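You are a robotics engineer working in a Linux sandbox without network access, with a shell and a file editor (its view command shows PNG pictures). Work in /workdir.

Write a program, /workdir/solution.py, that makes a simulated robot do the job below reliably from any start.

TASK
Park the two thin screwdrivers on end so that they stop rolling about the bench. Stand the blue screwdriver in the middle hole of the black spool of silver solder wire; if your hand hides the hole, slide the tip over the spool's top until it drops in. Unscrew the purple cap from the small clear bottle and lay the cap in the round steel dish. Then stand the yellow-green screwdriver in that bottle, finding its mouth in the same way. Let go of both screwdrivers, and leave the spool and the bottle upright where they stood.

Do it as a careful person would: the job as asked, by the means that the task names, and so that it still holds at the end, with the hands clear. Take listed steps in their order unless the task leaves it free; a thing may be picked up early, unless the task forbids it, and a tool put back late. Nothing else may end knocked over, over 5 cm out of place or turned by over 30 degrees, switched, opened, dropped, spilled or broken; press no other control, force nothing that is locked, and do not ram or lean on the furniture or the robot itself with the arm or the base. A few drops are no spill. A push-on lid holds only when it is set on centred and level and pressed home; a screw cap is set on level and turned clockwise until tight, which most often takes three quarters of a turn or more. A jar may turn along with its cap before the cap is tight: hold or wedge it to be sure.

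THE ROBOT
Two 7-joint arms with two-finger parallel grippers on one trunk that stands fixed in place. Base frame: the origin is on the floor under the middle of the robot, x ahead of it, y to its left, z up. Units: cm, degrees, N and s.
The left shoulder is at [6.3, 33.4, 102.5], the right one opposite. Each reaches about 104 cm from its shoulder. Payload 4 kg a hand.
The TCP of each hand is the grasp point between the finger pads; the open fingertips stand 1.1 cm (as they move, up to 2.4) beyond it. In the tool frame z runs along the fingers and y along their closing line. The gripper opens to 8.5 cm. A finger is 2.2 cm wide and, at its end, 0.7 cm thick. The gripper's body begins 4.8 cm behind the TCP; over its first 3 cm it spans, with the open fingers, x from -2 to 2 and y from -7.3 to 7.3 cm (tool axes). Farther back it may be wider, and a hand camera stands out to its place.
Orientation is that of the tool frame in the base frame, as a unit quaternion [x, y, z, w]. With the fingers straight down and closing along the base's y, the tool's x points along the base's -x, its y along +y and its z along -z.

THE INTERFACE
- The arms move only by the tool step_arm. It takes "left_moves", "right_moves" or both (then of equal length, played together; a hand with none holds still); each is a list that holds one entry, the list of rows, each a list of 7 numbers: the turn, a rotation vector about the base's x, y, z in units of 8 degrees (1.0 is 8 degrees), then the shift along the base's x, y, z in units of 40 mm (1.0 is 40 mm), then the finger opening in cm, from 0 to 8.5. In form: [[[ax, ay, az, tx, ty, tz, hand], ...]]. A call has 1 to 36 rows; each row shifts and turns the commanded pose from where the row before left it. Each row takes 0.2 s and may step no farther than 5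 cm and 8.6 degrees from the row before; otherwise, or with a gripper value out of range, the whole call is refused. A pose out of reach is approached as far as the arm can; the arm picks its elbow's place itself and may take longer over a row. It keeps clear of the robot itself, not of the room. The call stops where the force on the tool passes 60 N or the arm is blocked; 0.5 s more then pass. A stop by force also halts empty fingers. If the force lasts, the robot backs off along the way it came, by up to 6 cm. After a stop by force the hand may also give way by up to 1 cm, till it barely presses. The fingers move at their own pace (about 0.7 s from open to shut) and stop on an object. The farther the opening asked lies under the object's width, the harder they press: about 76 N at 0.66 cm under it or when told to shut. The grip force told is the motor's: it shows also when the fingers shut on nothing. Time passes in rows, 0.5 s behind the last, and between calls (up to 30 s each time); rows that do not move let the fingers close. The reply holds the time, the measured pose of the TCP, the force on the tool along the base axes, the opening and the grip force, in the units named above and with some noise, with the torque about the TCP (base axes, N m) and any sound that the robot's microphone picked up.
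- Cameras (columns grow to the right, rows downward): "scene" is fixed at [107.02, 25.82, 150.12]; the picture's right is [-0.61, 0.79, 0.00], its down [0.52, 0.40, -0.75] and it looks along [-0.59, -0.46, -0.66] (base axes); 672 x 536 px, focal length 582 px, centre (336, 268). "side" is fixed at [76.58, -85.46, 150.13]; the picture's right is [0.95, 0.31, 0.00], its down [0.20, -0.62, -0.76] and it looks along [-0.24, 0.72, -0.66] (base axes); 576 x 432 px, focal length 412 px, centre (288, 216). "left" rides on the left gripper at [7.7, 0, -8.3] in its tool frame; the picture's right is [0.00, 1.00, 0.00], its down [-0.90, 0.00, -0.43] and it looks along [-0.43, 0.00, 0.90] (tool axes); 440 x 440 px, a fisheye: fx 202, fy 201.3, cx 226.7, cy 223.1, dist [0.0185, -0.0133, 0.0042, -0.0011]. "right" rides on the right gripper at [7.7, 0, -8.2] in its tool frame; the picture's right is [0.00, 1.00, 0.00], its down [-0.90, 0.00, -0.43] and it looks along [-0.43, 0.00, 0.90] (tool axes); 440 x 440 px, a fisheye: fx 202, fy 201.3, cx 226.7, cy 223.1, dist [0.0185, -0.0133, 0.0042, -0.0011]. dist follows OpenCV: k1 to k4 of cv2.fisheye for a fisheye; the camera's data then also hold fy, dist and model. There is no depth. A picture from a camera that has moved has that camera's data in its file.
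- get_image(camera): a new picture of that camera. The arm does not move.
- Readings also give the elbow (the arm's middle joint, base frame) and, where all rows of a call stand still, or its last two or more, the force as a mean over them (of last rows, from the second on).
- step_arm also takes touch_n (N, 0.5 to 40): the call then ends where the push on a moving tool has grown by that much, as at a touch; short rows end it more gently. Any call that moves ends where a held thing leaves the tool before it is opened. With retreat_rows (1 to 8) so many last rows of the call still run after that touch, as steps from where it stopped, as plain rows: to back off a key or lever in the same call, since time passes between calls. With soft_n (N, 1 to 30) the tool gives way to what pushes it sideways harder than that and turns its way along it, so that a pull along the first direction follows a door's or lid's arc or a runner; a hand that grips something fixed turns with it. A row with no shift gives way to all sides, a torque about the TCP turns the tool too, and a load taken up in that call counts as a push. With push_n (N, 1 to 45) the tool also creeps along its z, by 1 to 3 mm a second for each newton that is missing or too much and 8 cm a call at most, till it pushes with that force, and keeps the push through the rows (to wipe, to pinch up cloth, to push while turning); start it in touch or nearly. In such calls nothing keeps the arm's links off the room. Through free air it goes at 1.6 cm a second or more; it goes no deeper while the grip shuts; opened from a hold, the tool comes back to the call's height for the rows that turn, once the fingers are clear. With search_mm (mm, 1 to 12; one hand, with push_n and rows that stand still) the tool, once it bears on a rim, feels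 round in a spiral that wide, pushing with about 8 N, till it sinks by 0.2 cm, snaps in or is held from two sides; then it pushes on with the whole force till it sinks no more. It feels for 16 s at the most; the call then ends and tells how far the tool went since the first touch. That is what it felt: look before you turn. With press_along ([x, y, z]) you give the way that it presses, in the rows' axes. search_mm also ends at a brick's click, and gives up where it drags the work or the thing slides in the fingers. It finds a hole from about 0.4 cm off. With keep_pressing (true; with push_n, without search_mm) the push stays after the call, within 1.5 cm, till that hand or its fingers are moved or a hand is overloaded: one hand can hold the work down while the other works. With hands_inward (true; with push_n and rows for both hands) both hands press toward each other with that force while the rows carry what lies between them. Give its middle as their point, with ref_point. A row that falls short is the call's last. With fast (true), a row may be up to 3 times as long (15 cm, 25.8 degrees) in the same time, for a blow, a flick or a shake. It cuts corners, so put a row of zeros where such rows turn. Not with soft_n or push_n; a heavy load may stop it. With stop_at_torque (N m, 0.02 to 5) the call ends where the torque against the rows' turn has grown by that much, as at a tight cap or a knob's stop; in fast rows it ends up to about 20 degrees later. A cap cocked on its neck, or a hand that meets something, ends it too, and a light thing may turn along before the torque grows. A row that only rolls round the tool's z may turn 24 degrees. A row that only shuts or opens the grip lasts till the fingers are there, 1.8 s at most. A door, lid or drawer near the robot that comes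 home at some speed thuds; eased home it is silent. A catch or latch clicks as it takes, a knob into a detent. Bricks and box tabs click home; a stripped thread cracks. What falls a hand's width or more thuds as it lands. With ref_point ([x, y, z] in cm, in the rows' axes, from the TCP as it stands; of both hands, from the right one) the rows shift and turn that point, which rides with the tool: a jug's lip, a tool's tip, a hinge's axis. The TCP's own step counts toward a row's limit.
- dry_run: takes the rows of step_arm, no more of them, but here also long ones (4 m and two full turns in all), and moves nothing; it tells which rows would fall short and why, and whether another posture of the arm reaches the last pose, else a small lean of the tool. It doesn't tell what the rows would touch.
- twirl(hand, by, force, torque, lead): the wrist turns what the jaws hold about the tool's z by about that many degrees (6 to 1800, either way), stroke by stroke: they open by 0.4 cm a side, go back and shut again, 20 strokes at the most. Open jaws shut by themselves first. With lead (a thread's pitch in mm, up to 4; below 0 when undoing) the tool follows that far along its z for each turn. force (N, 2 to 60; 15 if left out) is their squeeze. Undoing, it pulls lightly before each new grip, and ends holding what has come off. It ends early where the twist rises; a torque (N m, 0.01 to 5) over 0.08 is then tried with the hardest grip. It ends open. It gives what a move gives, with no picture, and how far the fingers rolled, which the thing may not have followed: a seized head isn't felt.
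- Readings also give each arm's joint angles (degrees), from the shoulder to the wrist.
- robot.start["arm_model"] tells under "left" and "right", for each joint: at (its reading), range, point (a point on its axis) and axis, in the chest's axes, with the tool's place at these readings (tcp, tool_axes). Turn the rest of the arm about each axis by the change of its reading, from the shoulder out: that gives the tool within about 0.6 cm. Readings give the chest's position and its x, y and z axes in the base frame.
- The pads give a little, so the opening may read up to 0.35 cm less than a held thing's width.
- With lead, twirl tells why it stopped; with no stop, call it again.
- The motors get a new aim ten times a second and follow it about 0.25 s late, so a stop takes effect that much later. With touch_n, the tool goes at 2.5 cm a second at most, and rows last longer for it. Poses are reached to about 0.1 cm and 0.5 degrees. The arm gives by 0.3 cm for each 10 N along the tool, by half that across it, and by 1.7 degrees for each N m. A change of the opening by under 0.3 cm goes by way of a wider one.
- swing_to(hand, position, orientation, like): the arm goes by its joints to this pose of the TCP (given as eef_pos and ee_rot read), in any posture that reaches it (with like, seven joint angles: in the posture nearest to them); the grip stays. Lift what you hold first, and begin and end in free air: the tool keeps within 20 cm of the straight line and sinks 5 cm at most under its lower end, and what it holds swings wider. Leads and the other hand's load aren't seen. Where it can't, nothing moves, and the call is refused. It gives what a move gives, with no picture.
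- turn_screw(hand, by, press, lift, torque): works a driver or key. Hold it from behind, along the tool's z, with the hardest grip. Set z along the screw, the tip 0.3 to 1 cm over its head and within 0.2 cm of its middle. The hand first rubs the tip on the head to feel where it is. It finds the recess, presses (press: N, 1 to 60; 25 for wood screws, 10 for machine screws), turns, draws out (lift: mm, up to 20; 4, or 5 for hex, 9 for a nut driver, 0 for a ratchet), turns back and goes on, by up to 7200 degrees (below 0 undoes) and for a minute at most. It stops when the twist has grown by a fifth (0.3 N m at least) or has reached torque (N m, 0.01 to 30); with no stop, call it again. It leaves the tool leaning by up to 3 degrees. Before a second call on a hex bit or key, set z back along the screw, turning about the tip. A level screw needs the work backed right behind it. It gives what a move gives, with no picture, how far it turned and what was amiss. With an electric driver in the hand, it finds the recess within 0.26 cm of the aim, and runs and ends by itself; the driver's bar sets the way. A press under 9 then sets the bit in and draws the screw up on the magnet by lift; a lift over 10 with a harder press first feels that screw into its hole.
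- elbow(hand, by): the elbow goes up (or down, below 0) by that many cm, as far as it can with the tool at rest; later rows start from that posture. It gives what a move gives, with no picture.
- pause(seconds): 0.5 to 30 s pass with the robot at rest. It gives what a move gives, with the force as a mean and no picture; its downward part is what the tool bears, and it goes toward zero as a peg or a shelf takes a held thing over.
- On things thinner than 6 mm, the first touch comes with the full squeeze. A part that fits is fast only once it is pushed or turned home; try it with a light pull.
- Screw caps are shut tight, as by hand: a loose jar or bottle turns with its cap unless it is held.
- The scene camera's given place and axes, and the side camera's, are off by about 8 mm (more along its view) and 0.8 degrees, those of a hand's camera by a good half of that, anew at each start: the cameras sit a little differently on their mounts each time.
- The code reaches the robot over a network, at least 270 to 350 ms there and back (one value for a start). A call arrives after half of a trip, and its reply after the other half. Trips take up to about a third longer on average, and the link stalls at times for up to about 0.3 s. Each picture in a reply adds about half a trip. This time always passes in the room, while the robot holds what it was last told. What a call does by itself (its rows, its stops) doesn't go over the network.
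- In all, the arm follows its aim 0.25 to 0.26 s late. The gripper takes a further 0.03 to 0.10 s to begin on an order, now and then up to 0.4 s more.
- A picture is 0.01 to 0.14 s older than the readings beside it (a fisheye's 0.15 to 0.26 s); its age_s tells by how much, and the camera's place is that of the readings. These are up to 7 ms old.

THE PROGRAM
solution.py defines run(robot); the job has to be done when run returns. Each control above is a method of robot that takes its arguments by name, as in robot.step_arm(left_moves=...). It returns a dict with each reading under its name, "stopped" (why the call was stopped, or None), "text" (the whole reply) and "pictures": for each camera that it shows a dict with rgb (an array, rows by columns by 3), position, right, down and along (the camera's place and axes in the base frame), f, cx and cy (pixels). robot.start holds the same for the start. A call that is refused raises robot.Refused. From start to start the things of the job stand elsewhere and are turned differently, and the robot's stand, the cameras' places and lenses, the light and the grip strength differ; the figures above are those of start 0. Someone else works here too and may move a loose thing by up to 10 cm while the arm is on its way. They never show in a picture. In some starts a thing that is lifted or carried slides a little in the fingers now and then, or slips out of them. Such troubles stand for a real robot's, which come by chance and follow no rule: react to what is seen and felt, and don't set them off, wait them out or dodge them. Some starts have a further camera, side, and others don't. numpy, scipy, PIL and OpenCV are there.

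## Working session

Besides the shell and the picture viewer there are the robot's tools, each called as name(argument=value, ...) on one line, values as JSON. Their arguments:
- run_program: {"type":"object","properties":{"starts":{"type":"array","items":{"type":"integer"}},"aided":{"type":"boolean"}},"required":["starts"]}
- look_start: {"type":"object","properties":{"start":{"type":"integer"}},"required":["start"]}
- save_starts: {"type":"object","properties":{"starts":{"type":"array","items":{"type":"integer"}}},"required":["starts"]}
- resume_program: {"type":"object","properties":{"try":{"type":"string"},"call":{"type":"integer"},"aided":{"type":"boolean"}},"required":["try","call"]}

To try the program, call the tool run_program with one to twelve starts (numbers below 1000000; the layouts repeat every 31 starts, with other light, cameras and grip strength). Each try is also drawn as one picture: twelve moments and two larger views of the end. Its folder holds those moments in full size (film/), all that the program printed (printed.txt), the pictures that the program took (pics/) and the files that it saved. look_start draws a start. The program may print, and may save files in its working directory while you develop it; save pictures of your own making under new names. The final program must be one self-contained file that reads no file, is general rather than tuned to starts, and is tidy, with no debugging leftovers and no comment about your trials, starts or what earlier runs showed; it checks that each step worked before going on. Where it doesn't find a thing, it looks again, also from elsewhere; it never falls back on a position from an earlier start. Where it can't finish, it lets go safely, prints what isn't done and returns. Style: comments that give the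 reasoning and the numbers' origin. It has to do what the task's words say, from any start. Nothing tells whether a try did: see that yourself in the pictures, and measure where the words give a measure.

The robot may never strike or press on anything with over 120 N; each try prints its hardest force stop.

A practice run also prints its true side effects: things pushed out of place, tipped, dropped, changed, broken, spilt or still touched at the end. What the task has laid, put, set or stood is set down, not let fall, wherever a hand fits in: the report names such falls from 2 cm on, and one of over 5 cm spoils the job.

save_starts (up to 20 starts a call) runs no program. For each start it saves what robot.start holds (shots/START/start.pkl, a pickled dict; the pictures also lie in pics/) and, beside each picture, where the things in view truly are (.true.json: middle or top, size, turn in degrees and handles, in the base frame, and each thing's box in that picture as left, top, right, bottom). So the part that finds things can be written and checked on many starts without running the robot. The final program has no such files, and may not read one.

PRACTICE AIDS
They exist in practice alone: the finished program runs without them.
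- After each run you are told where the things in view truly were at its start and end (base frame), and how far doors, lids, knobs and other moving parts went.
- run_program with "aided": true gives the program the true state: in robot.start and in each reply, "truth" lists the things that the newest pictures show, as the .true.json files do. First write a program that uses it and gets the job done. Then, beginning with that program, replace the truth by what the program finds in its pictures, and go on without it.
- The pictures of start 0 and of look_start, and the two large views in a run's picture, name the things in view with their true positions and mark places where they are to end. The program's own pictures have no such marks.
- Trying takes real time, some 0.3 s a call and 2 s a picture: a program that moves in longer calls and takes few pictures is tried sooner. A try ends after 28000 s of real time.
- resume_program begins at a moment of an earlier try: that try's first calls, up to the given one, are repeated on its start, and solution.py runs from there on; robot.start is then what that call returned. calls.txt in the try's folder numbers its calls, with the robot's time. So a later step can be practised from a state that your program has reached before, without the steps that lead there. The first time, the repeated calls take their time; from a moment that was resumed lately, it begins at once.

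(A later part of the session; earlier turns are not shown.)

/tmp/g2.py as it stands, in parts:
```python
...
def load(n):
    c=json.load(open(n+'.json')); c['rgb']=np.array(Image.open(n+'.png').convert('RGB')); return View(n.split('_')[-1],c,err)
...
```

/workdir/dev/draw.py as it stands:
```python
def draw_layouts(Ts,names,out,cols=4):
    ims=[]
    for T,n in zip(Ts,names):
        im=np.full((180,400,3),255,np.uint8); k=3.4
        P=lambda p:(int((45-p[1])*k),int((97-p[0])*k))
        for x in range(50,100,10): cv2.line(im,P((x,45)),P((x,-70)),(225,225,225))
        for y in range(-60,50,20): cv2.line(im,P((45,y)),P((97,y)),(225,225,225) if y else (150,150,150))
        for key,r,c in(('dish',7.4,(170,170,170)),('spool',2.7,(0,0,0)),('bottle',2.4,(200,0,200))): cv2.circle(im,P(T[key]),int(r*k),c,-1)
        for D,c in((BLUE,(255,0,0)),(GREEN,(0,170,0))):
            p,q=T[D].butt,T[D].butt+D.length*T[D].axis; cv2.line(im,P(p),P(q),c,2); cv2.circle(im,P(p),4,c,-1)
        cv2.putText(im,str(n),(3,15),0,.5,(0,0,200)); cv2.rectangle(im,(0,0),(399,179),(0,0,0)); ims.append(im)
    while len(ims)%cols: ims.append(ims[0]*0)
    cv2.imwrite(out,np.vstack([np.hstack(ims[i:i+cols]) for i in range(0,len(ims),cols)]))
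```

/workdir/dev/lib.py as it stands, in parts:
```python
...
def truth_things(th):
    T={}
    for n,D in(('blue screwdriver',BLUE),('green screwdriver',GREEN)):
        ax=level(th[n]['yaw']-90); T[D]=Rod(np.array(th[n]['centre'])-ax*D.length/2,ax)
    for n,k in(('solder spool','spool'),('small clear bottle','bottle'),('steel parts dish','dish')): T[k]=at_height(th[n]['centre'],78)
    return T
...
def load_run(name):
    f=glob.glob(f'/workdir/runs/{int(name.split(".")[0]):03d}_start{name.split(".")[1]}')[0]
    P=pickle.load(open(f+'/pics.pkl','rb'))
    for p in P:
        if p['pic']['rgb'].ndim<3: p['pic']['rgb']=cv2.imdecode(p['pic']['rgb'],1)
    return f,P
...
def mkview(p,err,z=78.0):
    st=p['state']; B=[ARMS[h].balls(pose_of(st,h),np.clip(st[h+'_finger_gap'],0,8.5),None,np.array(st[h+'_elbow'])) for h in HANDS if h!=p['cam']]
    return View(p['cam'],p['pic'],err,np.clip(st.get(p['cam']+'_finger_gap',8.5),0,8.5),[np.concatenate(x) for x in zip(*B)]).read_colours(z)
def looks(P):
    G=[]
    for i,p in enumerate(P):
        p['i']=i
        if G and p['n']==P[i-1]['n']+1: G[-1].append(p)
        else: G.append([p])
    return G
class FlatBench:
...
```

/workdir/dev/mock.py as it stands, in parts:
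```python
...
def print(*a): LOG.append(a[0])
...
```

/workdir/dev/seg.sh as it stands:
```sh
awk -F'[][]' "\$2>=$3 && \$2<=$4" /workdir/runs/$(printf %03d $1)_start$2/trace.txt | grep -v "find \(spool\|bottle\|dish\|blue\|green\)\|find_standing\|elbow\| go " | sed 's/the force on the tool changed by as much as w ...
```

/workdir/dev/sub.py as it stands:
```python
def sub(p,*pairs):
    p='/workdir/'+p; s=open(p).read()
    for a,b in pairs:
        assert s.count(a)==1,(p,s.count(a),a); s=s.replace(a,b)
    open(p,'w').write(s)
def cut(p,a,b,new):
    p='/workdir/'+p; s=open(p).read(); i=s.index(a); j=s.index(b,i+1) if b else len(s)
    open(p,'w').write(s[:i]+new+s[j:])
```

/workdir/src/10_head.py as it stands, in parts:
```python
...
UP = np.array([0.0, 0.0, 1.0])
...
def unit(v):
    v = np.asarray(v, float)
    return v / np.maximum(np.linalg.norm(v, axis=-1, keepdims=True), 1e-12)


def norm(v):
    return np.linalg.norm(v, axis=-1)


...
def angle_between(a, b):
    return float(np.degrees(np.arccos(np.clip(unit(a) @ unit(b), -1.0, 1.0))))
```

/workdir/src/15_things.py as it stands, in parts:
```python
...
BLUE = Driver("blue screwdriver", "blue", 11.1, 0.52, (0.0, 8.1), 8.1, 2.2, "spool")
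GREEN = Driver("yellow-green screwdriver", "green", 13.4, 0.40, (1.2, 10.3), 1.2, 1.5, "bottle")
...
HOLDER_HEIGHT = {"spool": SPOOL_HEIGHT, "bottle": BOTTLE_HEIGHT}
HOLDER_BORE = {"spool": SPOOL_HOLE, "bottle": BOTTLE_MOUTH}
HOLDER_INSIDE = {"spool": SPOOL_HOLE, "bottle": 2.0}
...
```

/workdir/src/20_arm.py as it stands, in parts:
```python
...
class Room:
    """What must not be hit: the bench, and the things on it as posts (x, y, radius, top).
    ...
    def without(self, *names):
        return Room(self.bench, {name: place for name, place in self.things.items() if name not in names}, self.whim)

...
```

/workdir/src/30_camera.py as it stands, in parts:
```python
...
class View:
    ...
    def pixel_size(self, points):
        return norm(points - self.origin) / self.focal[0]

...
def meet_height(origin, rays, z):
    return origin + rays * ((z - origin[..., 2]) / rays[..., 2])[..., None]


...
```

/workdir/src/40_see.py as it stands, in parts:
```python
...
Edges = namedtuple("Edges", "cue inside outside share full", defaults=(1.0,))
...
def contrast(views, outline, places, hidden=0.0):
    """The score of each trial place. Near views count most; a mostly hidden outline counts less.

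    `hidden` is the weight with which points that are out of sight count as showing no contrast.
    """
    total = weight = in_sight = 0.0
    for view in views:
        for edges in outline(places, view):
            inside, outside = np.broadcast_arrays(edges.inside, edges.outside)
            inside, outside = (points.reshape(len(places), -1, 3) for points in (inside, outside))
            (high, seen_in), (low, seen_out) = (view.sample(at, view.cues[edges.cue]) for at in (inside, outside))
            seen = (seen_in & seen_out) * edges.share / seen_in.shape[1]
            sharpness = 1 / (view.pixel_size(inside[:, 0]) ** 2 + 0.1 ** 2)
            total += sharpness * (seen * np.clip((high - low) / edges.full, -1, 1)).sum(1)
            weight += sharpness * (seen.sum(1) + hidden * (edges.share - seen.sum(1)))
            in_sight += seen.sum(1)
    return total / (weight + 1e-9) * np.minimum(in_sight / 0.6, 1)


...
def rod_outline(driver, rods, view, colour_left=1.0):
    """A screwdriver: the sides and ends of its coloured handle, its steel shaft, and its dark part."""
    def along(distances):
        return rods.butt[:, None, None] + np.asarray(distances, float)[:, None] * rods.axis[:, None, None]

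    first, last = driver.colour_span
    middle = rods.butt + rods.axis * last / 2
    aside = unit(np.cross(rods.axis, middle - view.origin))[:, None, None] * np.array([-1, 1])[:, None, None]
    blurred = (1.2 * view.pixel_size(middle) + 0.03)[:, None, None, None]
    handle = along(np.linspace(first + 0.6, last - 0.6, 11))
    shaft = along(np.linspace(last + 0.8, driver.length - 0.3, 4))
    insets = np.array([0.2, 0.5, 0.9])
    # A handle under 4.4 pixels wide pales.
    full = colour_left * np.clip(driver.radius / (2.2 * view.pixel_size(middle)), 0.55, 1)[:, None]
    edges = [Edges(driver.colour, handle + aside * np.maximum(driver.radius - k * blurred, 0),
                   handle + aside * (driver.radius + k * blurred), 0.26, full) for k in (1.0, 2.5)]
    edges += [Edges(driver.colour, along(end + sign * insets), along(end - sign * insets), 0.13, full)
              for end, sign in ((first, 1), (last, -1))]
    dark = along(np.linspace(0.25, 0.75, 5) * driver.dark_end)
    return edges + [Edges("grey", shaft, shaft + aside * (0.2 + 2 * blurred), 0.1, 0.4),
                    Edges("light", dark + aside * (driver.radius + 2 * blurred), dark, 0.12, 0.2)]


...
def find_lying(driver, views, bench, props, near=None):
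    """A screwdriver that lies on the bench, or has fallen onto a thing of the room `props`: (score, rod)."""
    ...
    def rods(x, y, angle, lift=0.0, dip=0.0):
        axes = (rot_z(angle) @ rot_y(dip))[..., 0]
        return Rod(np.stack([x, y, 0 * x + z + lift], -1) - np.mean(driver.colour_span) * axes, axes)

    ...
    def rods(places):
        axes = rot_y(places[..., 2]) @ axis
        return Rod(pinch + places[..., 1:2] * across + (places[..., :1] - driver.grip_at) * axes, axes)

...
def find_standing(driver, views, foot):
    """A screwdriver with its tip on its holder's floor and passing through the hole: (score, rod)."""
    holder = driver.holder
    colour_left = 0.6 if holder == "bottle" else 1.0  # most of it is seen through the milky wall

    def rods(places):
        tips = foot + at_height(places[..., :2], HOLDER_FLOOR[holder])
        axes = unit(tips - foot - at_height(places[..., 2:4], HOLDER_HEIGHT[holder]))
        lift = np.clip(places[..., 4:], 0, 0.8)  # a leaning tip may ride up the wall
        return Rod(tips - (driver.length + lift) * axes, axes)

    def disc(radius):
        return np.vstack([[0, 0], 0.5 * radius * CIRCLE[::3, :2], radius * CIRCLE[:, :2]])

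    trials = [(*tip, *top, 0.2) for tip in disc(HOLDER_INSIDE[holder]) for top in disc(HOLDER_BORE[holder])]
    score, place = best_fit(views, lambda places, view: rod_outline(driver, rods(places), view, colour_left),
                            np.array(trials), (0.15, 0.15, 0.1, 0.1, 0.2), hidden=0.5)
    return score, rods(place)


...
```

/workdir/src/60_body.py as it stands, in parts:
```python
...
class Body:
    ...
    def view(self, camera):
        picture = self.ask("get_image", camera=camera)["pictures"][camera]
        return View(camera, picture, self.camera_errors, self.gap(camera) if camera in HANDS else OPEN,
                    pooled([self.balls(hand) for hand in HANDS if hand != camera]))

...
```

```bash
cd /workdir && cat dev/mock.py; sh dev/seg.sh 27 163 262 330 | head -70
```

```text
# kinematic mock: python3 dev/mock.py first last   (ids <20: known layouts; else random)
import sys
exec(open('/workdir/dev/lib.py').read()); exec(open('/workdir/dev/draw.py').read())
def pts(T,k):
    if isinstance(k,Driver): return T[k].butt+np.linspace(0,k.length,12)[:,None]*T[k].axis,0.5
    return T[k][None],{'spool':2.7,'bottle':2.4,'dish':7.4}[k]
def okay(T,g=1.2):
    for a,b in itertools.combinations(T,2):
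        (p,r),(q,s)=pts(T,a),pts(T,b)
        if norm((p[:,None]-q)[...,:2]).min()-r-s<(g if isinstance(a,Driver) or isinstance(b,Driver) else 3.5): return False
    return all(53<pts(T,D)[0][:,0].min() and pts(T,D)[0][:,0].max()<91 for D in(BLUE,GREEN) if D in T)
def layout(i):
    if i<20: return load_start(i)[1]
    g=np.random.default_rng(i)
    while True:
        U=lambda a,b,c,d,z=78:np.array([g.uniform(a,b),g.uniform(c,d),z])
        T={'spool':U(56,84,-13,30),'bottle':U(55,84,-42,-4),'dish':U(62,84,-58,-34)}
        for D in(BLUE,GREEN):
            ax=level(g.uniform(-180,180)); T[D]=Rod(U(54,85,-30,26,78+D.radius)-ax*D.length/2,ax)
        if norm((T['bottle']-ARMS['left'].shoulder)[:2])>96: continue
        if i>=1000:
            D=(BLUE,GREEN)[i%2]; k=('bottle','spool','dish',(GREEN,BLUE)[i%2])[i//2%4]; ax=T[D].axis; n=np.cross(ax,UP)*g.choice([-1,1]); c,r=pts(T,k)
            T[D]=Rod(at_height(c[g.integers(len(c))],78+D.radius)+n*((5.8 if k=='dish' else r)+.55+g.uniform(0,.5))-ax*g.uniform(0,D.length),ax)
            if okay({a:T[a] for a in T if a!=k}) and okay({a:T[a] for a in T if a!=D}) and (k=='dish' or okay(T,0)): return T
        elif okay(T): return T
class FakeBench:
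    z=78.0
    def __init__(s,W): s.W=W; s.edge=min(63,min(pts(W,k)[0][:,0].min()-pts(W,k)[1] for k in W)-3)
    def edge_distance(s,p): return p[...,0]-s.edge
    def bare_spots(s,*a): return lambda p:(p[...,0]>s.edge+5)&(p[...,0]<86)&(norm((p-s.W['dish'])[...,:2])>9)&(p[...,1]<50)
class FakeRobot:
    class Refused(Exception): pass
    def __init__(s,W):
        s.W=W; s.held={h:None for h in HANDS}; s.g={h:8.5 for h in HANDS}; s.capped=True; s.turn=0; s.standing=set(); s.calls=0; s.worst=(9,''); s.apart=9; s.high=Counter(); s.out=s.rows=0
        s.P={h:Pose(ARMS[h].shoulder+[53,-3*ARMS[h].side,4],leaning(-10*ARMS[h].side,30)) for h in HANDS}
        s.start={**_M,**s.reply()}
    def reply(s,stopped=None,**k):
        s.calls+=1; r=dict(stopped=stopped,text='',**k)
        for h in HANDS:
            P=s.P[h]; r.update({h+'_eef_pos':P.p,h+'_ee_rot':Rotation.from_matrix(P.r).as_quat(),h+'_finger_gap':s.g[h],h+'_elbow':ARMS[h].elbow(P),h+'_joint angles':ARMS[h].joints(P),h+'_mean force':[0,0,-9 if s.turn<280 else 0]})
        return r
    def pause(s,seconds): return s.reply()
    def swing_to(s,hand,position,orientation,like):
        s.P[hand]=Pose(np.array(position),Rotation.from_quat(orientation).as_matrix()); LOG.append('swing'); return s.reply()
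    def poses(s,k):
        h='left' if 'left_moves' in k else 'right'; P=s.P[h]; out=[]
        for row in k[h+'_moves'][0]: P=Pose(P.p+4*np.array(row[3:6]),turned(8*np.array(row[:3]))@P.r); out.append(P)
        return h,joined(out),row[6]
    def dry_run(s,**k):
        h,P,g=s.poses(k); return dict(text='short' if ARMS[h].slack(P).min()<-.45 else '')
    def step_arm(s,touch_n=None,**k):
        h,path,g=s.poses(k); W=s.W; P=s.P[h]; H=s.held[h]
        if H and g>s.g[h]:
            if isinstance(H[0],Driver):
                rod=rod_in_room(P,H[1]); W[H[0]]=rod
                if rod.axis[2]<-.8:
                    s.standing.add(H[0])
                    if H[0] is BLUE: t=heading(-rod.axis); ax=-tipped(t,23)@UP; W[BLUE]=Rod(W['spool']-.8*level(t)-11.1*ax,ax)
            elif H[0]=='cap' and s.turn>=280: W['cap']=at_height(P.point(H[1]),78)
            H=s.held[h]=None
        if not H:
            s.g[h]=g; c=P.point([0,0,1.5])
            for D in(BLUE,GREEN):
                if D in W and g<.3 and norm(pts(W,D)[0]-c).min()<1.8: rod=W.pop(D); H=(D,Rod((rod.butt-P.p)@P.r,rod.axis@P.r)); s.g[h]=2*D.radius
            if s.capped and g<3.5 and norm(W['bottle']+10.5*UP-c)<2: H=('cap',(W['bottle']+10.55*UP-P.p)@P.r); s.g[h]=3.5
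            elif g<4.7 and norm(W['bottle']+5.5*UP-c)<3: H=('bottle',); s.g[h]=4.7
            s.held[h]=H
        n=len(path.p); stop=None; ex={}
        bad=np.flatnonzero(ARMS[h].slack(path)<-.45)
        if len(bad): n=bad[0]; ex={'out of reach':1}
        if touch_n:
            low=path.points(list(itertools.product((-1.1,1.1),(-s.g[h]/2-.7,s.g[h]/2+.7),[fingertip_reach(s.g[h])])))[...,2].min(-1)-78
            if H and isinstance(H[0],Driver):
                e=path.points(H[1].butt+np.array([[0],[H[0].length]])*H[1].axis)[...,2]-78
                low=np.minimum(low,e.min(-1)-(HOLDER_FLOOR[H[0].holder] if abs(e[0,0]-e[0,1])>5 else H[0].radius))
            if H and H[0]=='cap': low=path.points([H[1]])[:,0,2]-79.3
            t=np.flatnonzero(low[:n]<0)
            if len(t): n=t[0]+1; stop='touch'; ex={}
        if n:
            run=path.pick(slice(0,n)); s.P[h]=path.pick(n-1)
            if H and isinstance(H[0],Driver): s.high[H[0].colour]=max(s.high[H[0].colour],round(float(((run.points([H[1].butt+5*H[1].axis])[:,0,2]-78)*(abs((run.r@H[1].axis)[:,2])<.9)).max())))
            if H and isinstance(H[0],Driver):
                c=run.points([H[1].butt+5*H[1].axis])[:,0]; s.out+=int((c[:,0]<BENCH.edge+2).sum()); s.rows+=n
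            if H and H[0]=='cap' and s.capped: s.turn+=turn_between(P.r,s.P[h].r)[2]; s.capped=s.turn<280
            B=ARMS[h].balls(run,s.g[h]); o=OTHER[h]
            for name in W:
                c=(Room(78,{name:W[name]}).distance(B[0])-B[1])[:,4:].min(); s.worst=min(s.worst,(round(float(c),1),label(name)))
            s.apart=min(s.apart,ball_gap(B,ARMS[o].balls(s.P[o],s.g[o])).min())
        return s.reply(stop,**ex)
def _ready(s):
    global BENCH; s.bench=BENCH=FakeBench(R.W)
MISHAPS=Setback
def _find(s,name,views,near=None):
    if name not in R.W: return 0,None,False
    return 1,R.W[name],R.capped if name=='bottle' else name in R.standing
Scene.get_ready=_ready; Scene.find=_find; Scene.look=lambda s,*h:[0,0]
Scene.is_credible=lambda s,n,sc,p,v:sc>.5
find_held=lambda d,v,p,pinch,axis:(1,Rod(pinch-d.grip_at*axis,axis))
_p=print
def print(*a): LOG.append(a[0])
def one(i):
    global R,LOG,CHANCE; LOG=[]; CHANCE=np.random.default_rng(0); R=FakeRobot(layout(i)); t=time.process_time(); run(R)
    ok=LOG[-1].startswith('Done'); C=Counter(l[9:] if l[0]=='S' else l for l in LOG[:-1] if not l.startswith('Next'))
    _p(i,'ok  ' if ok else 'FAIL','steps',sum(l.startswith('Next') for l in LOG),'calls',R.calls,'cpu %.0f'%(time.process_time()-t),R.worst,'%.1f'%R.apart,list(R.high.values()),'out',R.out,dict(C) or '',flush=True); return ok
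if __name__=='__main__':
    ids=range(int(sys.argv[1]),int(sys.argv[2])) if len(sys.argv)==3 else [int(x) for x in sys.argv[1].split(',')]
    _p('failed',[i for i in ids if not one(i)])
[262]   r 1  t 410.5 [58.82, -30.06, 106.63] F [0.26, -0.02, -0.16] g 8.51  
[266]   pics 68 (le ri sc) survey
[266] >> close_look 
[267]   l 6  t 416.4 [57.85, 24.44, 103.09] F [0.5, -0.1, 0.6] g 8.53  
[269]   l 7  t 420.0 [56.73, 18.53, 100.21] F [0.2, 0.7, 0.8] g 8.53  
[271]   l 6  t 423.5 [56.56, 13.95, 98.38] F [-0.2, 0.5, 0.3] g 8.48  
[272]    watch True 0.1s
[276]   pics 71 (le ri sc) close_look
[276] PRINT Next: unscrew the cap.
[276] >> uncap 
[276] >> reach_for_bottle 
[277]   l 1  t 429.4 [56.54, 13.96, 98.42] F [0.21, -0.41, -0.11] g 7.53  
[278]   l 5  t 431.2 [59.29, 6.55, 97.32] F [-0.1, 0.6, -0.5] g 7.53  
[279]   l 5  t 433.0 [62.3, -0.38, 96.71] F [0.5, -0.5, 0.0] g 7.48  
[280]   l 6  t 435.0 [65.65, -7.92, 96.02] F [-0.4, 0.5, -0.3] g 7.54  
[281]   l 5  t 436.8 [68.39, -14.71, 95.14] F [-0.7, -0.2, -0.1] g 7.54  
[282]   l 5  t 438.6 [71.12, -21.1, 94.46] F [0.2, -0.7, 0.5] g 7.54  
[288]   pics 74 (le ri sc) reach_for_bottle
[289]   l 3  t 445.3 [71.12, -21.19, 86.31] F [-0.5, -0.7, -0.6] g 7.54  
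[294]   pics 77 (le ri sc) reach_for_bottle
[294]    reach_for_bottle (20.14 left (-80.00 78.00 6.60) right 0 0 -140.00 120.00)
[295]   l 7 4.0 t 450.8 [71.33, -24.16, 85.41] F [-0.7, 0.2, -0.1] g 7.54  
[298]   pics 80 (le sc) uncap
[299]   l 7 4.0 t 455.5 [71.93, -27.5, 84.68] F [-1.2, -0.1, -0.8] g 7.54  
[302]   pics 82 (le sc) uncap
[303]   l 1  t 459.2 [71.96, -27.48, 84.71] F [0.14, -0.11, -0.11] g 5.39  
[304]   l 1  t 460.6 [71.96, -27.47, 84.72] F [-0.13, 0.28, 0.23] g 4.75  
[304] >> unscrew 
[305]   r 1  t 462.0 [58.82, -30.06, 106.63] F [-0.06, -0.05, -0.03] g 5.43  
[306]   r 5  t 463.8 [62.47, -29.88, 103.42] F [0.2, -0.1, 0.5] g 5.43  
[307]   r 5  t 465.6 [65.97, -29.56, 100.18] F [-0.6, -0.2, 0.1] g 5.43  
[308]   r 5  t 467.5 [68.87, -29.2, 97.36] F [-0.4, -1.2, 0.0] g 5.43  
[309]   r 5  t 469.3 [72.37, -29.12, 94.35] F [0.4, 0.5, 0.8] g 5.43  
[314]   pics 84 (le ri sc) unscrew
[315]   r 2  t 473.9 [72.13, -28.52, 92.59] F [0.5, -0.4, 0.4] g 5.43  
[316]   r 5 4.0 t 475.8 [72.03, -28.46, 90.18] F [0.1, 0.6, -0.4] g 5.43  
[317]   r 1  t 477.4 [72.08, -28.58, 90.28] F [1.49, -1.07, 0.47] g 3.55  
[318]   r 21  t 482.4 [72.13, -28.49, 90.46] F [1.8, -2.7, 0.3] g 3.55  
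[319]   r 3  t 483.8 [72.13, -28.5, 90.74] F [-0.1, -0.9, 0.2] g 3.55  
[320]   pause r   t 485.6 [72.14, -28.51, 90.75] F [0.13, -0.76, -0.15] g 3.55  
[321]   r 3  t 487.1 [72.13, -28.44, 90.94] F [1.4, -1.7, -0.6] g 3.55  
[322]   pause r   t 488.8 [72.13, -28.44, 90.95] F [1.21, -2.24, -0.28] g 3.55  
[323]   r 3  t 490.2 [72.17, -28.45, 91.36] F [-0.1, -2.3, -0.9] g 3.55  
[324]   pause r   t 492.0 [72.18, -28.46, 91.38] F [0.31, -1.48, -0.21] g 3.55  
[325]   r 3  t 493.6 [72.13, -28.48, 91.85] F [1.3, 0.5, 0.9] g 3.55  
[326]   pause r   t 495.3 [72.11, -28.5, 91.82] F [-0.09, 0.0, -0.17] g 3.55  
[327]   r 4  t 496.9 [72.08, -28.47, 92.28] F [0.3, -2.0, 0.3] g 3.55  
[328]   pause r   t 498.8 [72.08, -28.47, 92.25] F [-0.01, -0.07, -0.04] g 3.55  
[329]   r 5  t 500.6 [72.08, -28.44, 92.87] F [-0.2, -0.3, 0.3] g 3.55  
[330]   pause r   t 502.4 [72.09, -28.45, 92.85] F [0.06, 0.06, 0.06] g 3.55  
```

```bash
cd /workdir && cat > dev/exp12.py <<'E'
# standing against lying scores
import sys
exec(open('/workdir/dev/lib.py').read())
out=[]
for f in sorted(glob.glob('/workdir/runs/02[467]_*'))[int(sys.argv[1])::2]:
    name=f[14:17]+'.'+f.split('start')[1]; f,P=load_run(name); err=pickle.load(open(f+'/err.pkl','rb'))
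    for g in looks(P):
        T=g[-1]['truth']
        if g[0]['tag'] not in('survey','pick','let_go','close_look','drag_free') or len(T)<6: continue
        V=None; W=truth_things(T)
        for n,D in(('blue screwdriver',BLUE),('green screwdriver',GREEN)):
            if D is GREEN and T['lid']['centre'][2]>86: continue
            if D is BLUE and g[0]['tag']!='let_go' and T[n]['centre'][2]>82 and T['lid']['centre'][2]<86: continue
            V=V or [mkview(p,err) for p in g]
            s,rod=find_standing(D,V,W[D.holder]); st=T[n]['centre'][2]>82
            if s>0.27 or st:
                l=find_lying(D,V,FlatBench(),Room(78,W).without(D),np.array(T[n]['centre']))[0]
                foot=W[D.holder]; tip=rod.butt+D.length*rod.axis-foot; top=meet_height(rod.butt,rod.axis,78+HOLDER_HEIGHT[D.holder])-foot
                print(name,g[0]['n'],g[0]['tag'],D.colour,'STAND' if st else 'LIE','s %.2f l %.2f'%(s,l),'tilt %.0f'%angle_between(rod.axis,-UP),'true',T[n].get('tilt'),'tip %.1f top %.1f'%(norm(tip[:2]),norm(top[:2])),flush=True)
E
export OMP_NUM_THREADS=1 OPENBLAS_NUM_THREADS=1
timeout 560 python3 dev/exp12.py 0 > /tmp/e0.txt 2>&1 & timeout 560 python3 dev/exp12.py 1 > /tmp/e1.txt 2>&1; wait; cat /tmp/e0.txt /tmp/e1.txt | grep LIE; cat /tmp/e0.txt /tmp/e1.txt | grep "green STAND" | awk '{print $9-$7, $0}' | sort -n -r | head -12;  cat /tmp/e0.txt /tmp/e1.txt | grep "blue STAND" | awk '{print $9-$7, $0}' | sort -n -r | head -8; cat /tmp/e0.txt /tmp/e1.txt | grep -c STAND; tail -1 /tmp/e0.txt; tail -1 /tmp/e1.txt
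```

```text
027.168 369 pick green LIE s 0.40 l 0.65 tilt 22 true 135 tip 2.3 top 1.7
027.168 399 pick green LIE s 0.46 l 0.67 tilt 21 true 135 tip 2.2 top 1.7
027.168 429 pick green LIE s 0.38 l 0.66 tilt 22 true 135 tip 2.3 top 1.7
027.168 452 pick green LIE s 0.29 l 0.62 tilt 22 true 135 tip 2.3 top 1.7
027.168 459 pick green LIE s 0.34 l 0.59 tilt 21 true 135 tip 2.5 top 1.7
-0.07 027.166 386 survey green STAND s 0.50 l 0.43 tilt 9 true 95 tip 1.2 top 0.7
-0.16 027.167 285 survey green STAND s 0.70 l 0.54 tilt 7 true 95 tip 0.9 top 0.5
-0.25 024.126 468 close_look green STAND s 0.52 l 0.27 tilt 5 true 94 tip 0.2 top 0.8
-0.27 027.165 460 let_go green STAND s 0.52 l 0.25 tilt 6 true 92 tip 0.4 top 0.8
-0.27 027.164 321 survey green STAND s 0.41 l 0.14 tilt 4 true 95 tip 0.3 top 0.7
-0.27 024.126 449 let_go green STAND s 0.51 l 0.24 tilt 4 true 94 tip 0.0 top 0.7
-0.28 024.125 300 survey green STAND s 0.51 l 0.23 tilt 6 true 96 tip 0.3 top 0.8
-0.29 024.126 460 survey green STAND s 0.52 l 0.23 tilt 6 true 94 tip 0.3 top 0.7
-0.29 024.108 356 survey green STAND s 0.47 l 0.18 tilt 5 true 87 tip 0.3 top 1.0
-0.31 027.165 471 survey green STAND s 0.50 l 0.19 tilt 10 true 92 tip 1.0 top 0.8
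-0.31 027.164 329 close_look green STAND s 0.57 l 0.26 tilt 4 true 95 tip 0.0 top 0.8
-0.31 026.159 273 let_go green STAND s 0.58 l 0.27 tilt 5 true 95 tip 0.3 top 0.7
0.37 026.142 485 let_go blue STAND s 0.39 l 0.76 tilt 23 true 71 tip 1.2 top 0.3
0.26 024.132 288 let_go blue STAND s 0.32 l 0.58 tilt 10 true 66 tip 0.8 top 0.4
0.22 024.125 288 let_go blue STAND s 0.46 l 0.68 tilt 25 true 67 tip 1.0 top 0.6
0.21 026.142 134 close_look blue STAND s 0.49 l 0.70 tilt 22 true 71 tip 1.0 top 0.3
0.16 026.142 186 close_look blue STAND s 0.50 l 0.66 tilt 22 true 71 tip 1.0 top 0.3
0.16 024.132 116 close_look blue STAND s 0.33 l 0.49 tilt 24 true 66 tip 0.9 top 0.3
0.12 024.108 139 survey blue STAND s 0.41 l 0.53 tilt 25 true 66 tip 1.0 top 0.1
0.09 024.108 145 close_look blue STAND s 0.54 l 0.63 tilt 24 true 66 tip 1.0 top 0.2
209
027.170 354 close_look green STAND s 0.52 l 0.16 tilt 6 true 85 tip 0.4 top 0.8
027.171 393 close_look green STAND s 0.47 l 0.14 tilt 3 true 95 tip 0.2 top 0.6
```

```bash
cd /workdir && for c in green blue; do for k in 11 15 17; do cat /tmp/e0.txt /tmp/e1.txt | grep "$c STAND" | awk -v k=$k '{print $k}' | sort -n | tail -6 | tr '\n' ' '; echo; done; cat /tmp/e0.txt /tmp/e1.txt | grep "$c STAND" | sort -k7,7n | head -8; done
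```

```text
8 8 8 9 10 10 
0.9 0.9 1.0 1.2 2.0 2.5 
0.9 0.9 1.0 1.0 1.0 1.1 
027.164 321 survey green STAND s 0.41 l 0.14 tilt 4 true 95 tip 0.3 top 0.7
027.170 347 survey green STAND s 0.41 l 0.09 tilt 7 true 85 tip 0.6 top 0.9
024.108 356 survey green STAND s 0.47 l 0.18 tilt 5 true 87 tip 0.3 top 1.0
027.169 321 survey green STAND s 0.47 l 0.09 tilt 5 true 94 tip 0.1 top 0.8
027.171 393 close_look green STAND s 0.47 l 0.14 tilt 3 true 95 tip 0.2 top 0.6
026.142 497 survey green STAND s 0.48 l 0.13 tilt 7 true 97 tip 0.8 top 0.8
027.165 471 survey green STAND s 0.50 l 0.19 tilt 10 true 92 tip 1.0 top 0.8
027.166 386 survey green STAND s 0.50 l 0.43 tilt 9 true 95 tip 1.2 top 0.7
31 32 32 33 33 34 
1.1 1.1 1.2 1.2 1.2 1.3 
0.9 0.9 0.9 1.0 1.0 1.2 
024.108 346 let_go blue STAND s 0.30 l 0.00 tilt 22 true 66 tip 1.0 top 1.0
024.132 111 survey blue STAND s 0.31 l 0.30 tilt 23 true 66 tip 1.3 top 0.9
024.132 288 let_go blue STAND s 0.32 l 0.58 tilt 10 true 66 tip 0.8 top 0.4
024.132 116 close_look blue STAND s 0.33 l 0.49 tilt 24 true 66 tip 0.9 top 0.3
026.143 354 let_go blue STAND s 0.37 l 0.16 tilt 25 true 70 tip 0.8 top 0.5
026.157 383 let_go blue STAND s 0.38 l 0.00 tilt 23 true 66 tip 0.5 top 0.8
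027.163 264 survey blue STAND s 0.38 l 0.18 tilt 25 true 112 tip 0.7 top 0.5
026.142 485 let_go blue STAND s 0.39 l 0.76 tilt 23 true 71 tip 1.2 top 0.3
```

```bash
cd /workdir && grep -h "find blue" runs/024_start132/trace.txt | cut -c1-130 | head -20; grep -h "find blue.*True)" runs/02[467]_*/trace.txt | awk '{print $5}' | tr -d '(' | sort -n | head -20 | tr '\n' ' '; echo; grep -h "find green.*True)" runs/02[467]_*/trace.txt | awk '{print $5}' | tr -d '(' | sort -n | head -20 | tr '\n' ' '; grep 024.132 /tmp/e0.txt /tmp/e1.txt; cat dev/crop.py
```

```text
[51]    find blue all (0.77 ([54.52  1.88 78.51] [-0.04 -1.    0.  ]) False)
[61]    find blue near (0.79 ([54.52  1.86 78.51] [-0.04 -1.    0.  ]) False)
[67]    find blue near (0.77 ([54.47  1.89 78.51] [-0.03 -1.    0.  ]) False)
[103]    find blue near (0.47 ([59.09 10.93 88.42] [-0.04 -0.36 -0.93]) True)
[113]    find blue near (0.31 ([59.   10.86 88.42] [ 0.04 -0.39 -0.92]) True)
[113]    find blue all (0.31 ([59.   10.86 88.42] [ 0.04 -0.39 -0.92]) True)
[113]    find blue all (0.31 ([59.   10.86 88.42] [ 0.04 -0.39 -0.92]) True)
[118]    find blue near (0.31 ([59.29 10.9  88.46] [-0.12 -0.37 -0.92]) True)
[226]    find blue near (0.31 ([59.01 10.88 88.48] [ 0.04 -0.39 -0.92]) True)
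[226]    find blue all (0.31 ([59.01 10.88 88.48] [ 0.04 -0.39 -0.92]) True)
[226]    find blue all (0.31 ([59.01 10.88 88.48] [ 0.04 -0.39 -0.92]) True)
[232]    find blue near (0.32 ([59.16 10.86 88.38] [-0.04 -0.39 -0.92]) True)
[300]    find blue near (0.32 ([59.   10.85 88.44] [ 0.04 -0.39 -0.92]) True)
[300]    find blue all (0.32 ([59.   10.85 88.44] [ 0.04 -0.39 -0.92]) True)
[300]    find blue all (0.32 ([59.   10.85 88.44] [ 0.04 -0.39 -0.92]) True)
[308]    find blue near (0.41 ([59.51 11.1  88.56] [-0.15 -0.38 -0.91]) True)
0.31 0.31 0.31 0.31 0.31 0.31 0.31 0.32 0.32 0.32 0.32 0.37 0.37 0.37 0.38 0.38 0.38 0.39 0.39 0.39 
0.35 0.38 0.41 0.41 0.41 0.41 0.41 0.41 0.41 0.45 0.47 0.47 0.47 0.48 0.49 0.50 0.50 0.51 0.51 0.51 /tmp/e1.txt:024.132 101 let_go blue STAND s 0.47 l 0.39 tilt 22 true 66 tip 0.6 top 0.6
/tmp/e1.txt:024.132 111 survey blue STAND s 0.31 l 0.30 tilt 23 true 66 tip 1.3 top 0.9
/tmp/e1.txt:024.132 116 close_look blue STAND s 0.33 l 0.49 tilt 24 true 66 tip 0.9 top 0.3
/tmp/e1.txt:024.132 288 let_go blue STAND s 0.32 l 0.58 tilt 10 true 66 tip 0.8 top 0.4
/tmp/e1.txt:024.132 288 let_go green STAND s 0.67 l 0.10 tilt 5 true 94 tip 0.2 top 0.8
/tmp/e1.txt:024.132 298 survey green STAND s 0.59 l 0.24 tilt 5 true 94 tip 0.5 top 0.8
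/tmp/e1.txt:024.132 306 close_look green STAND s 0.60 l 0.10 tilt 5 true 94 tip 0.5 top 0.8
# crop.py out cols run:idx:thing:cue ...   (crop round a thing, with a cue map beside it)
exec(open('/workdir/dev/lib.py').read()); import sys
N={'b':'blue screwdriver','g':'green screwdriver','s':'solder spool','o':'small clear bottle','d':'steel parts dish','l':'lid'}; ims=[]; C={}
for a in sys.argv[3:]:
    r,i,t,cue=a.split(':')
    if r not in C: C[r]=load_run(r)
    f,P=C[r]; p=P[int(i)]; v=mkview(p,pickle.load(open(f+'/err.pkl','rb'))); c=np.array(p['truth'][N[t]]['centre'] if t in N else eval(t),float); u=v.project(c); k=int(20/v.pixel_size(c))
    cu=np.stack([v.cues[cue]*255]*3,-1); cu[v.free<norm(c-v.origin)]+=[70,0,0]
    ims.append(np.hstack([cv2.resize(cv2.getRectSubPix(x.astype(np.float32),(k,k),tuple(u)),(300,300),interpolation=cv2.INTER_CUBIC) for x in (v.rgb,cu)]))
n=int(sys.argv[2])
while len(ims)%n: ims.append(ims[0]*0)
cv2.imwrite(sys.argv[1],np.clip(np.vstack([np.hstack(ims[i:i+n]) for i in range(0,len(ims),n)])[...,::-1],0,255).astype(np.uint8))
```

```bash
cd /workdir && grep "pics" runs/024_start132/trace.txt | head -14; python3 - <<'E'
exec(open('/workdir/dev/lib.py').read())
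f,P=load_run('24.132')
for g in looks(P):
    if g[0]['n'] in(101,111,116,288,298,306): print([(p['i'],p['cam']) for p in g])
print(P[-1]['truth']['blue screwdriver'],P[-1]['truth']['solder spool'])
E
```

```text
[51]   pics 13 (le ri sc) survey
[61]   pics 16 (le ri sc) pick
[67]   pics 19 (le ri sc) pick
[86]   pics 22 (le ri sc) measure
[94]   pics 25 (le ri sc) measure
[103]   pics 28 (le ri sc) let_go
[113]   pics 31 (le ri sc) survey
[118]   pics 34 (le ri sc) close_look
[129]   pics 37 (le ri sc) reach_for_bottle
[136]   pics 40 (le ri sc) reach_for_bottle
[140]   pics 43 (le sc) uncap
[144]   pics 45 (le sc) uncap
[156]   pics 47 (le ri sc) unscrew
[208]   pics 50 (le ri sc) lay_in_dish
[(28, 'left'), (29, 'right'), (30, 'scene')]
[(31, 'left'), (32, 'right'), (33, 'scene')]
[(34, 'left'), (35, 'right'), (36, 'scene')]
[(74, 'left'), (75, 'right'), (76, 'scene')]
[(77, 'left'), (78, 'right'), (79, 'scene')]
[(80, 'left'), (81, 'right'), (82, 'scene')]
{'name': 'blue screwdriver', 'centre': [58.7, 8.9, 83.1], 'size': [1.1, 11.2, 1.1], 'yaw': -29.0, 'tilt': 66, 'foot_top_z': [77.7, 88.5]} {'name': 'solder spool', 'centre': [58.4, 7.4, 79.4], 'size': [5.4, 5.4, 2.9], 'yaw': 170.0, 'tilt': 0, 'foot_top_z': [78.0, 80.9]}
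```

```bash
cd /workdir && python3 dev/crop.py /tmp/c.png 2 24.132:31:b:blue 24.132:32:b:blue 24.132:33:b:blue 24.132:34:b:blue 24.132:35:b:blue 24.132:80:b:blue
```

```text
(no output)
```

View /tmp/c.png

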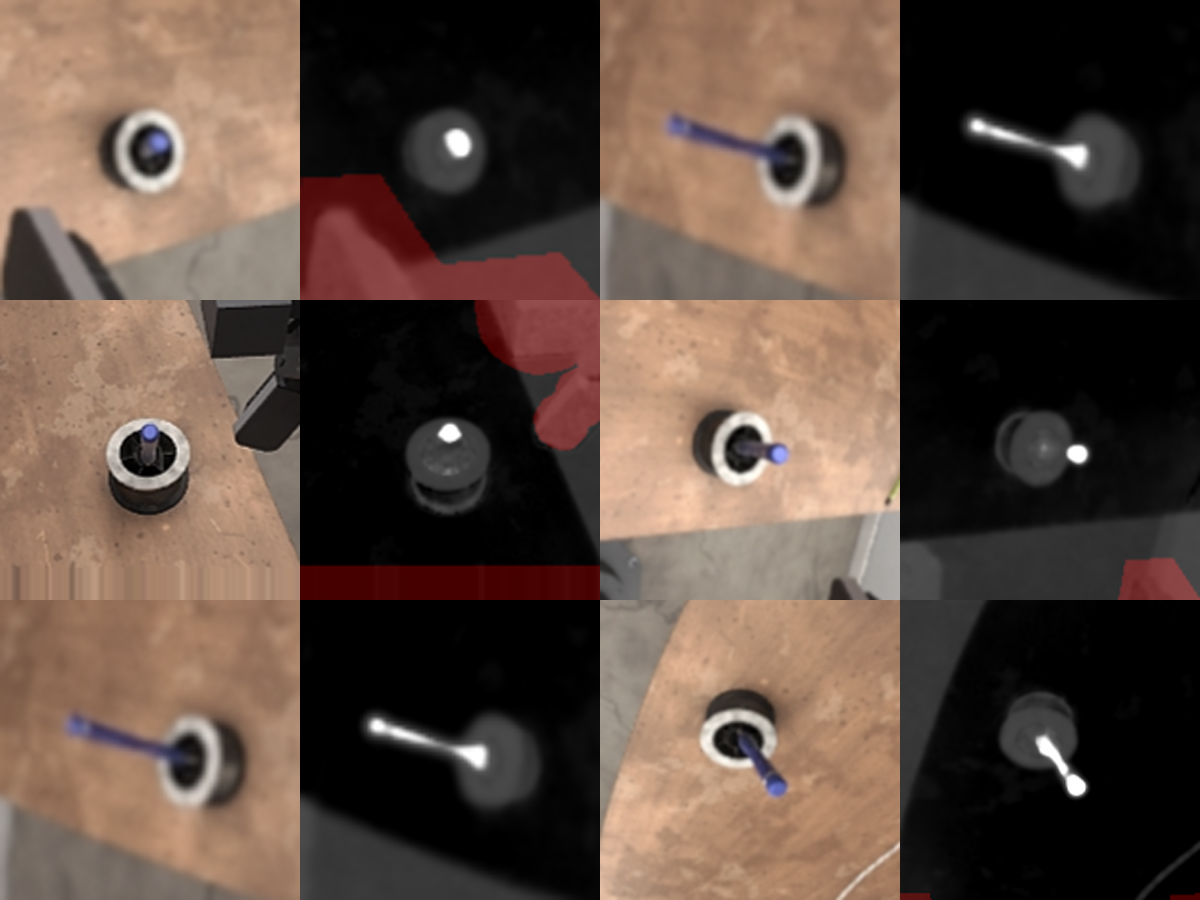

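```bash
cd /workdir && python3 - <<'E'
exec(open('/workdir/dev/sub.py').read())
sub('src/40_see.py',
("""            seen = (seen_in & seen_out) * edges.share / seen_in.shape[1]
            sharpness = 1 / (view.pixel_size(inside[:, 0]) ** 2 + 0.1 ** 2)
            total += sharpness * (seen * np.clip((high - low) / edges.full, -1, 1)).sum(1)
            weight += sharpness * (seen.sum(1) + hidden * (edges.share - seen.sum(1)))
            in_sight += seen.sum(1)
""","""            seen, share = seen_in & seen_out, edges.share / seen_in.shape[1]
            sharpness = 1 / (view.pixel_size(inside[:, 0]) ** 2 + 0.1 ** 2)
            total += sharpness * (share * seen * np.clip((high - low) / edges.full, -1, 1)).sum(1)
            weight += sharpness * (share * np.where(seen, 1.0, hidden)).sum(1)
            in_sight += (share * seen).sum(1)
"""),
("""    aside = unit(np.cross(rods.axis, middle - view.origin))[:, None, None] * np.array([-1, 1])[:, None, None]
""","""    across = np.cross(rods.axis, unit(middle - view.origin))
    aside = unit(across)[:, None, None] * np.array([-1, 1])[:, None, None]
"""),
("""    return edges + [Edges("grey", shaft, shaft + aside * (0.2 + 2 * blurred), 0.1, 0.4),
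                    Edges("light", dark + aside * (driver.radius + 2 * blurred), dark, 0.12, 0.2)]
""","""    edges += [Edges("grey", shaft, shaft + aside * (0.2 + 2 * blurred), 0.1, 0.4),
              Edges("light", dark + aside * (driver.radius + 2 * blurred), dark, 0.12, 0.2)]
    # Seen end on it has no outline, so a view from within 37 degrees of its axis counts less.
    broadside = np.minimum(norm(across) / 0.6, 1)[:, None] ** 2
    return [group._replace(share=group.share * broadside) for group in edges]
"""),
("""    trials = [(*tip, *top, 0.2) for tip in disc(HOLDER_INSIDE[holder]) for top in disc(HOLDER_BORE[holder])]
""","""    play = HOLDER_BORE[holder] - driver.radius / 2  # the hole takes the handle where it narrows
    trials = [(*tip, *top, 0.2) for tip in disc(HOLDER_INSIDE[holder]) for top in disc(play)]
"""))
E
sed -i 's/s>0.27 or st/s>0.2 or st/' dev/exp12.py; cat /tmp/e0.txt /tmp/e1.txt > /tmp/e_old.txt
export OMP_NUM_THREADS=1 OPENBLAS_NUM_THREADS=1
timeout 570 python3 dev/exp12.py 0 > /tmp/e0.txt 2>&1 & timeout 570 python3 dev/exp12.py 1 > /tmp/e1.txt 2>&1; wait; cat /tmp/e0.txt /tmp/e1.txt > /tmp/e.txt; grep LIE /tmp/e.txt; for c in green blue; do grep "$c STAND" /tmp/e.txt | sort -k7,7n | head -8; echo;  grep "$c STAND" /tmp/e.txt| awk '{print $9-$7, $0}' | sort -n -r | head -4; done; wc -l /tmp/e.txt
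```

```text
026.142 355 pick green LIE s 0.23 l 0.64 tilt 19 true 135 tip 2.4 top 1.2
026.142 365 pick green LIE s 0.22 l 0.74 tilt 14 true 135 tip 2.4 top 1.5
027.168 369 pick green LIE s 0.20 l 0.65 tilt 6 true 135 tip 2.3 top 1.2
027.168 459 pick green LIE s 0.24 l 0.59 tilt 20 true 135 tip 2.3 top 1.5
024.132 65 pick blue LIE s 0.23 l 0.77 tilt 13 true 1 tip 0.3 top 0.3
026.142 505 close_look green STAND s 0.45 l 0.19 tilt 7 true 97 tip 0.6 top 0.7
027.170 347 survey green STAND s 0.47 l 0.09 tilt 7 true 85 tip 0.5 top 0.9
027.171 393 close_look green STAND s 0.47 l 0.14 tilt 3 true 95 tip 0.2 top 0.7
026.142 497 survey green STAND s 0.49 l 0.13 tilt 6 true 97 tip 0.4 top 0.8
027.169 321 survey green STAND s 0.49 l 0.09 tilt 5 true 94 tip 0.2 top 0.7
024.126 449 let_go green STAND s 0.51 l 0.24 tilt 6 true 94 tip 0.3 top 0.8
026.140 339 survey green STAND s 0.51 l 0.10 tilt 4 true 95 tip 0.2 top 0.7
027.156 314 survey green STAND s 0.51 l 0.13 tilt 5 true 95 tip 0.1 top 0.8

-0.17 027.166 386 survey green STAND s 0.60 l 0.43 tilt 8 true 95 tip 0.9 top 0.7
-0.2 027.167 285 survey green STAND s 0.68 l 0.48 tilt 2 true 95 tip 0.9 top 0.5
-0.26 026.142 505 close_look green STAND s 0.45 l 0.19 tilt 7 true 97 tip 0.6 top 0.7
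-0.27 027.165 460 let_go green STAND s 0.52 l 0.25 tilt 8 true 92 tip 0.5 top 0.9
024.108 346 let_go blue STAND s 0.18 l 0.00 tilt 9 true 66 tip 0.6 top 0.5
026.157 383 let_go blue STAND s 0.20 l 0.00 tilt 20 true 66 tip 0.4 top 0.6
024.125 288 let_go blue STAND s 0.26 l 0.30 tilt 24 true 67 tip 1.1 top 0.3
026.143 354 let_go blue STAND s 0.35 l 0.16 tilt 22 true 70 tip 0.5 top 0.6
026.159 273 let_go blue STAND s 0.36 l 0.39 tilt 17 true 58 tip 0.5 top 0.7
024.132 288 let_go blue STAND s 0.45 l 0.48 tilt 24 true 66 tip 1.1 top 0.3
024.132 116 close_look blue STAND s 0.47 l 0.64 tilt 25 true 66 tip 1.1 top 0.2
027.163 430 let_go blue STAND s 0.49 l 0.24 tilt 23 true 112 tip 0.6 top 0.7

0.21 026.142 134 close_look blue STAND s 0.54 l 0.75 tilt 23 true 71 tip 1.1 top 0.3
0.21 024.108 145 close_look blue STAND s 0.57 l 0.78 tilt 25 true 66 tip 1.1 top 0.2
0.19 026.142 186 close_look blue STAND s 0.54 l 0.73 tilt 23 true 71 tip 1.1 top 0.2
0.17 024.132 116 close_look blue STAND s 0.47 l 0.64 tilt 25 true 66 tip 1.1 top 0.2
214 /tmp/e.txt
```

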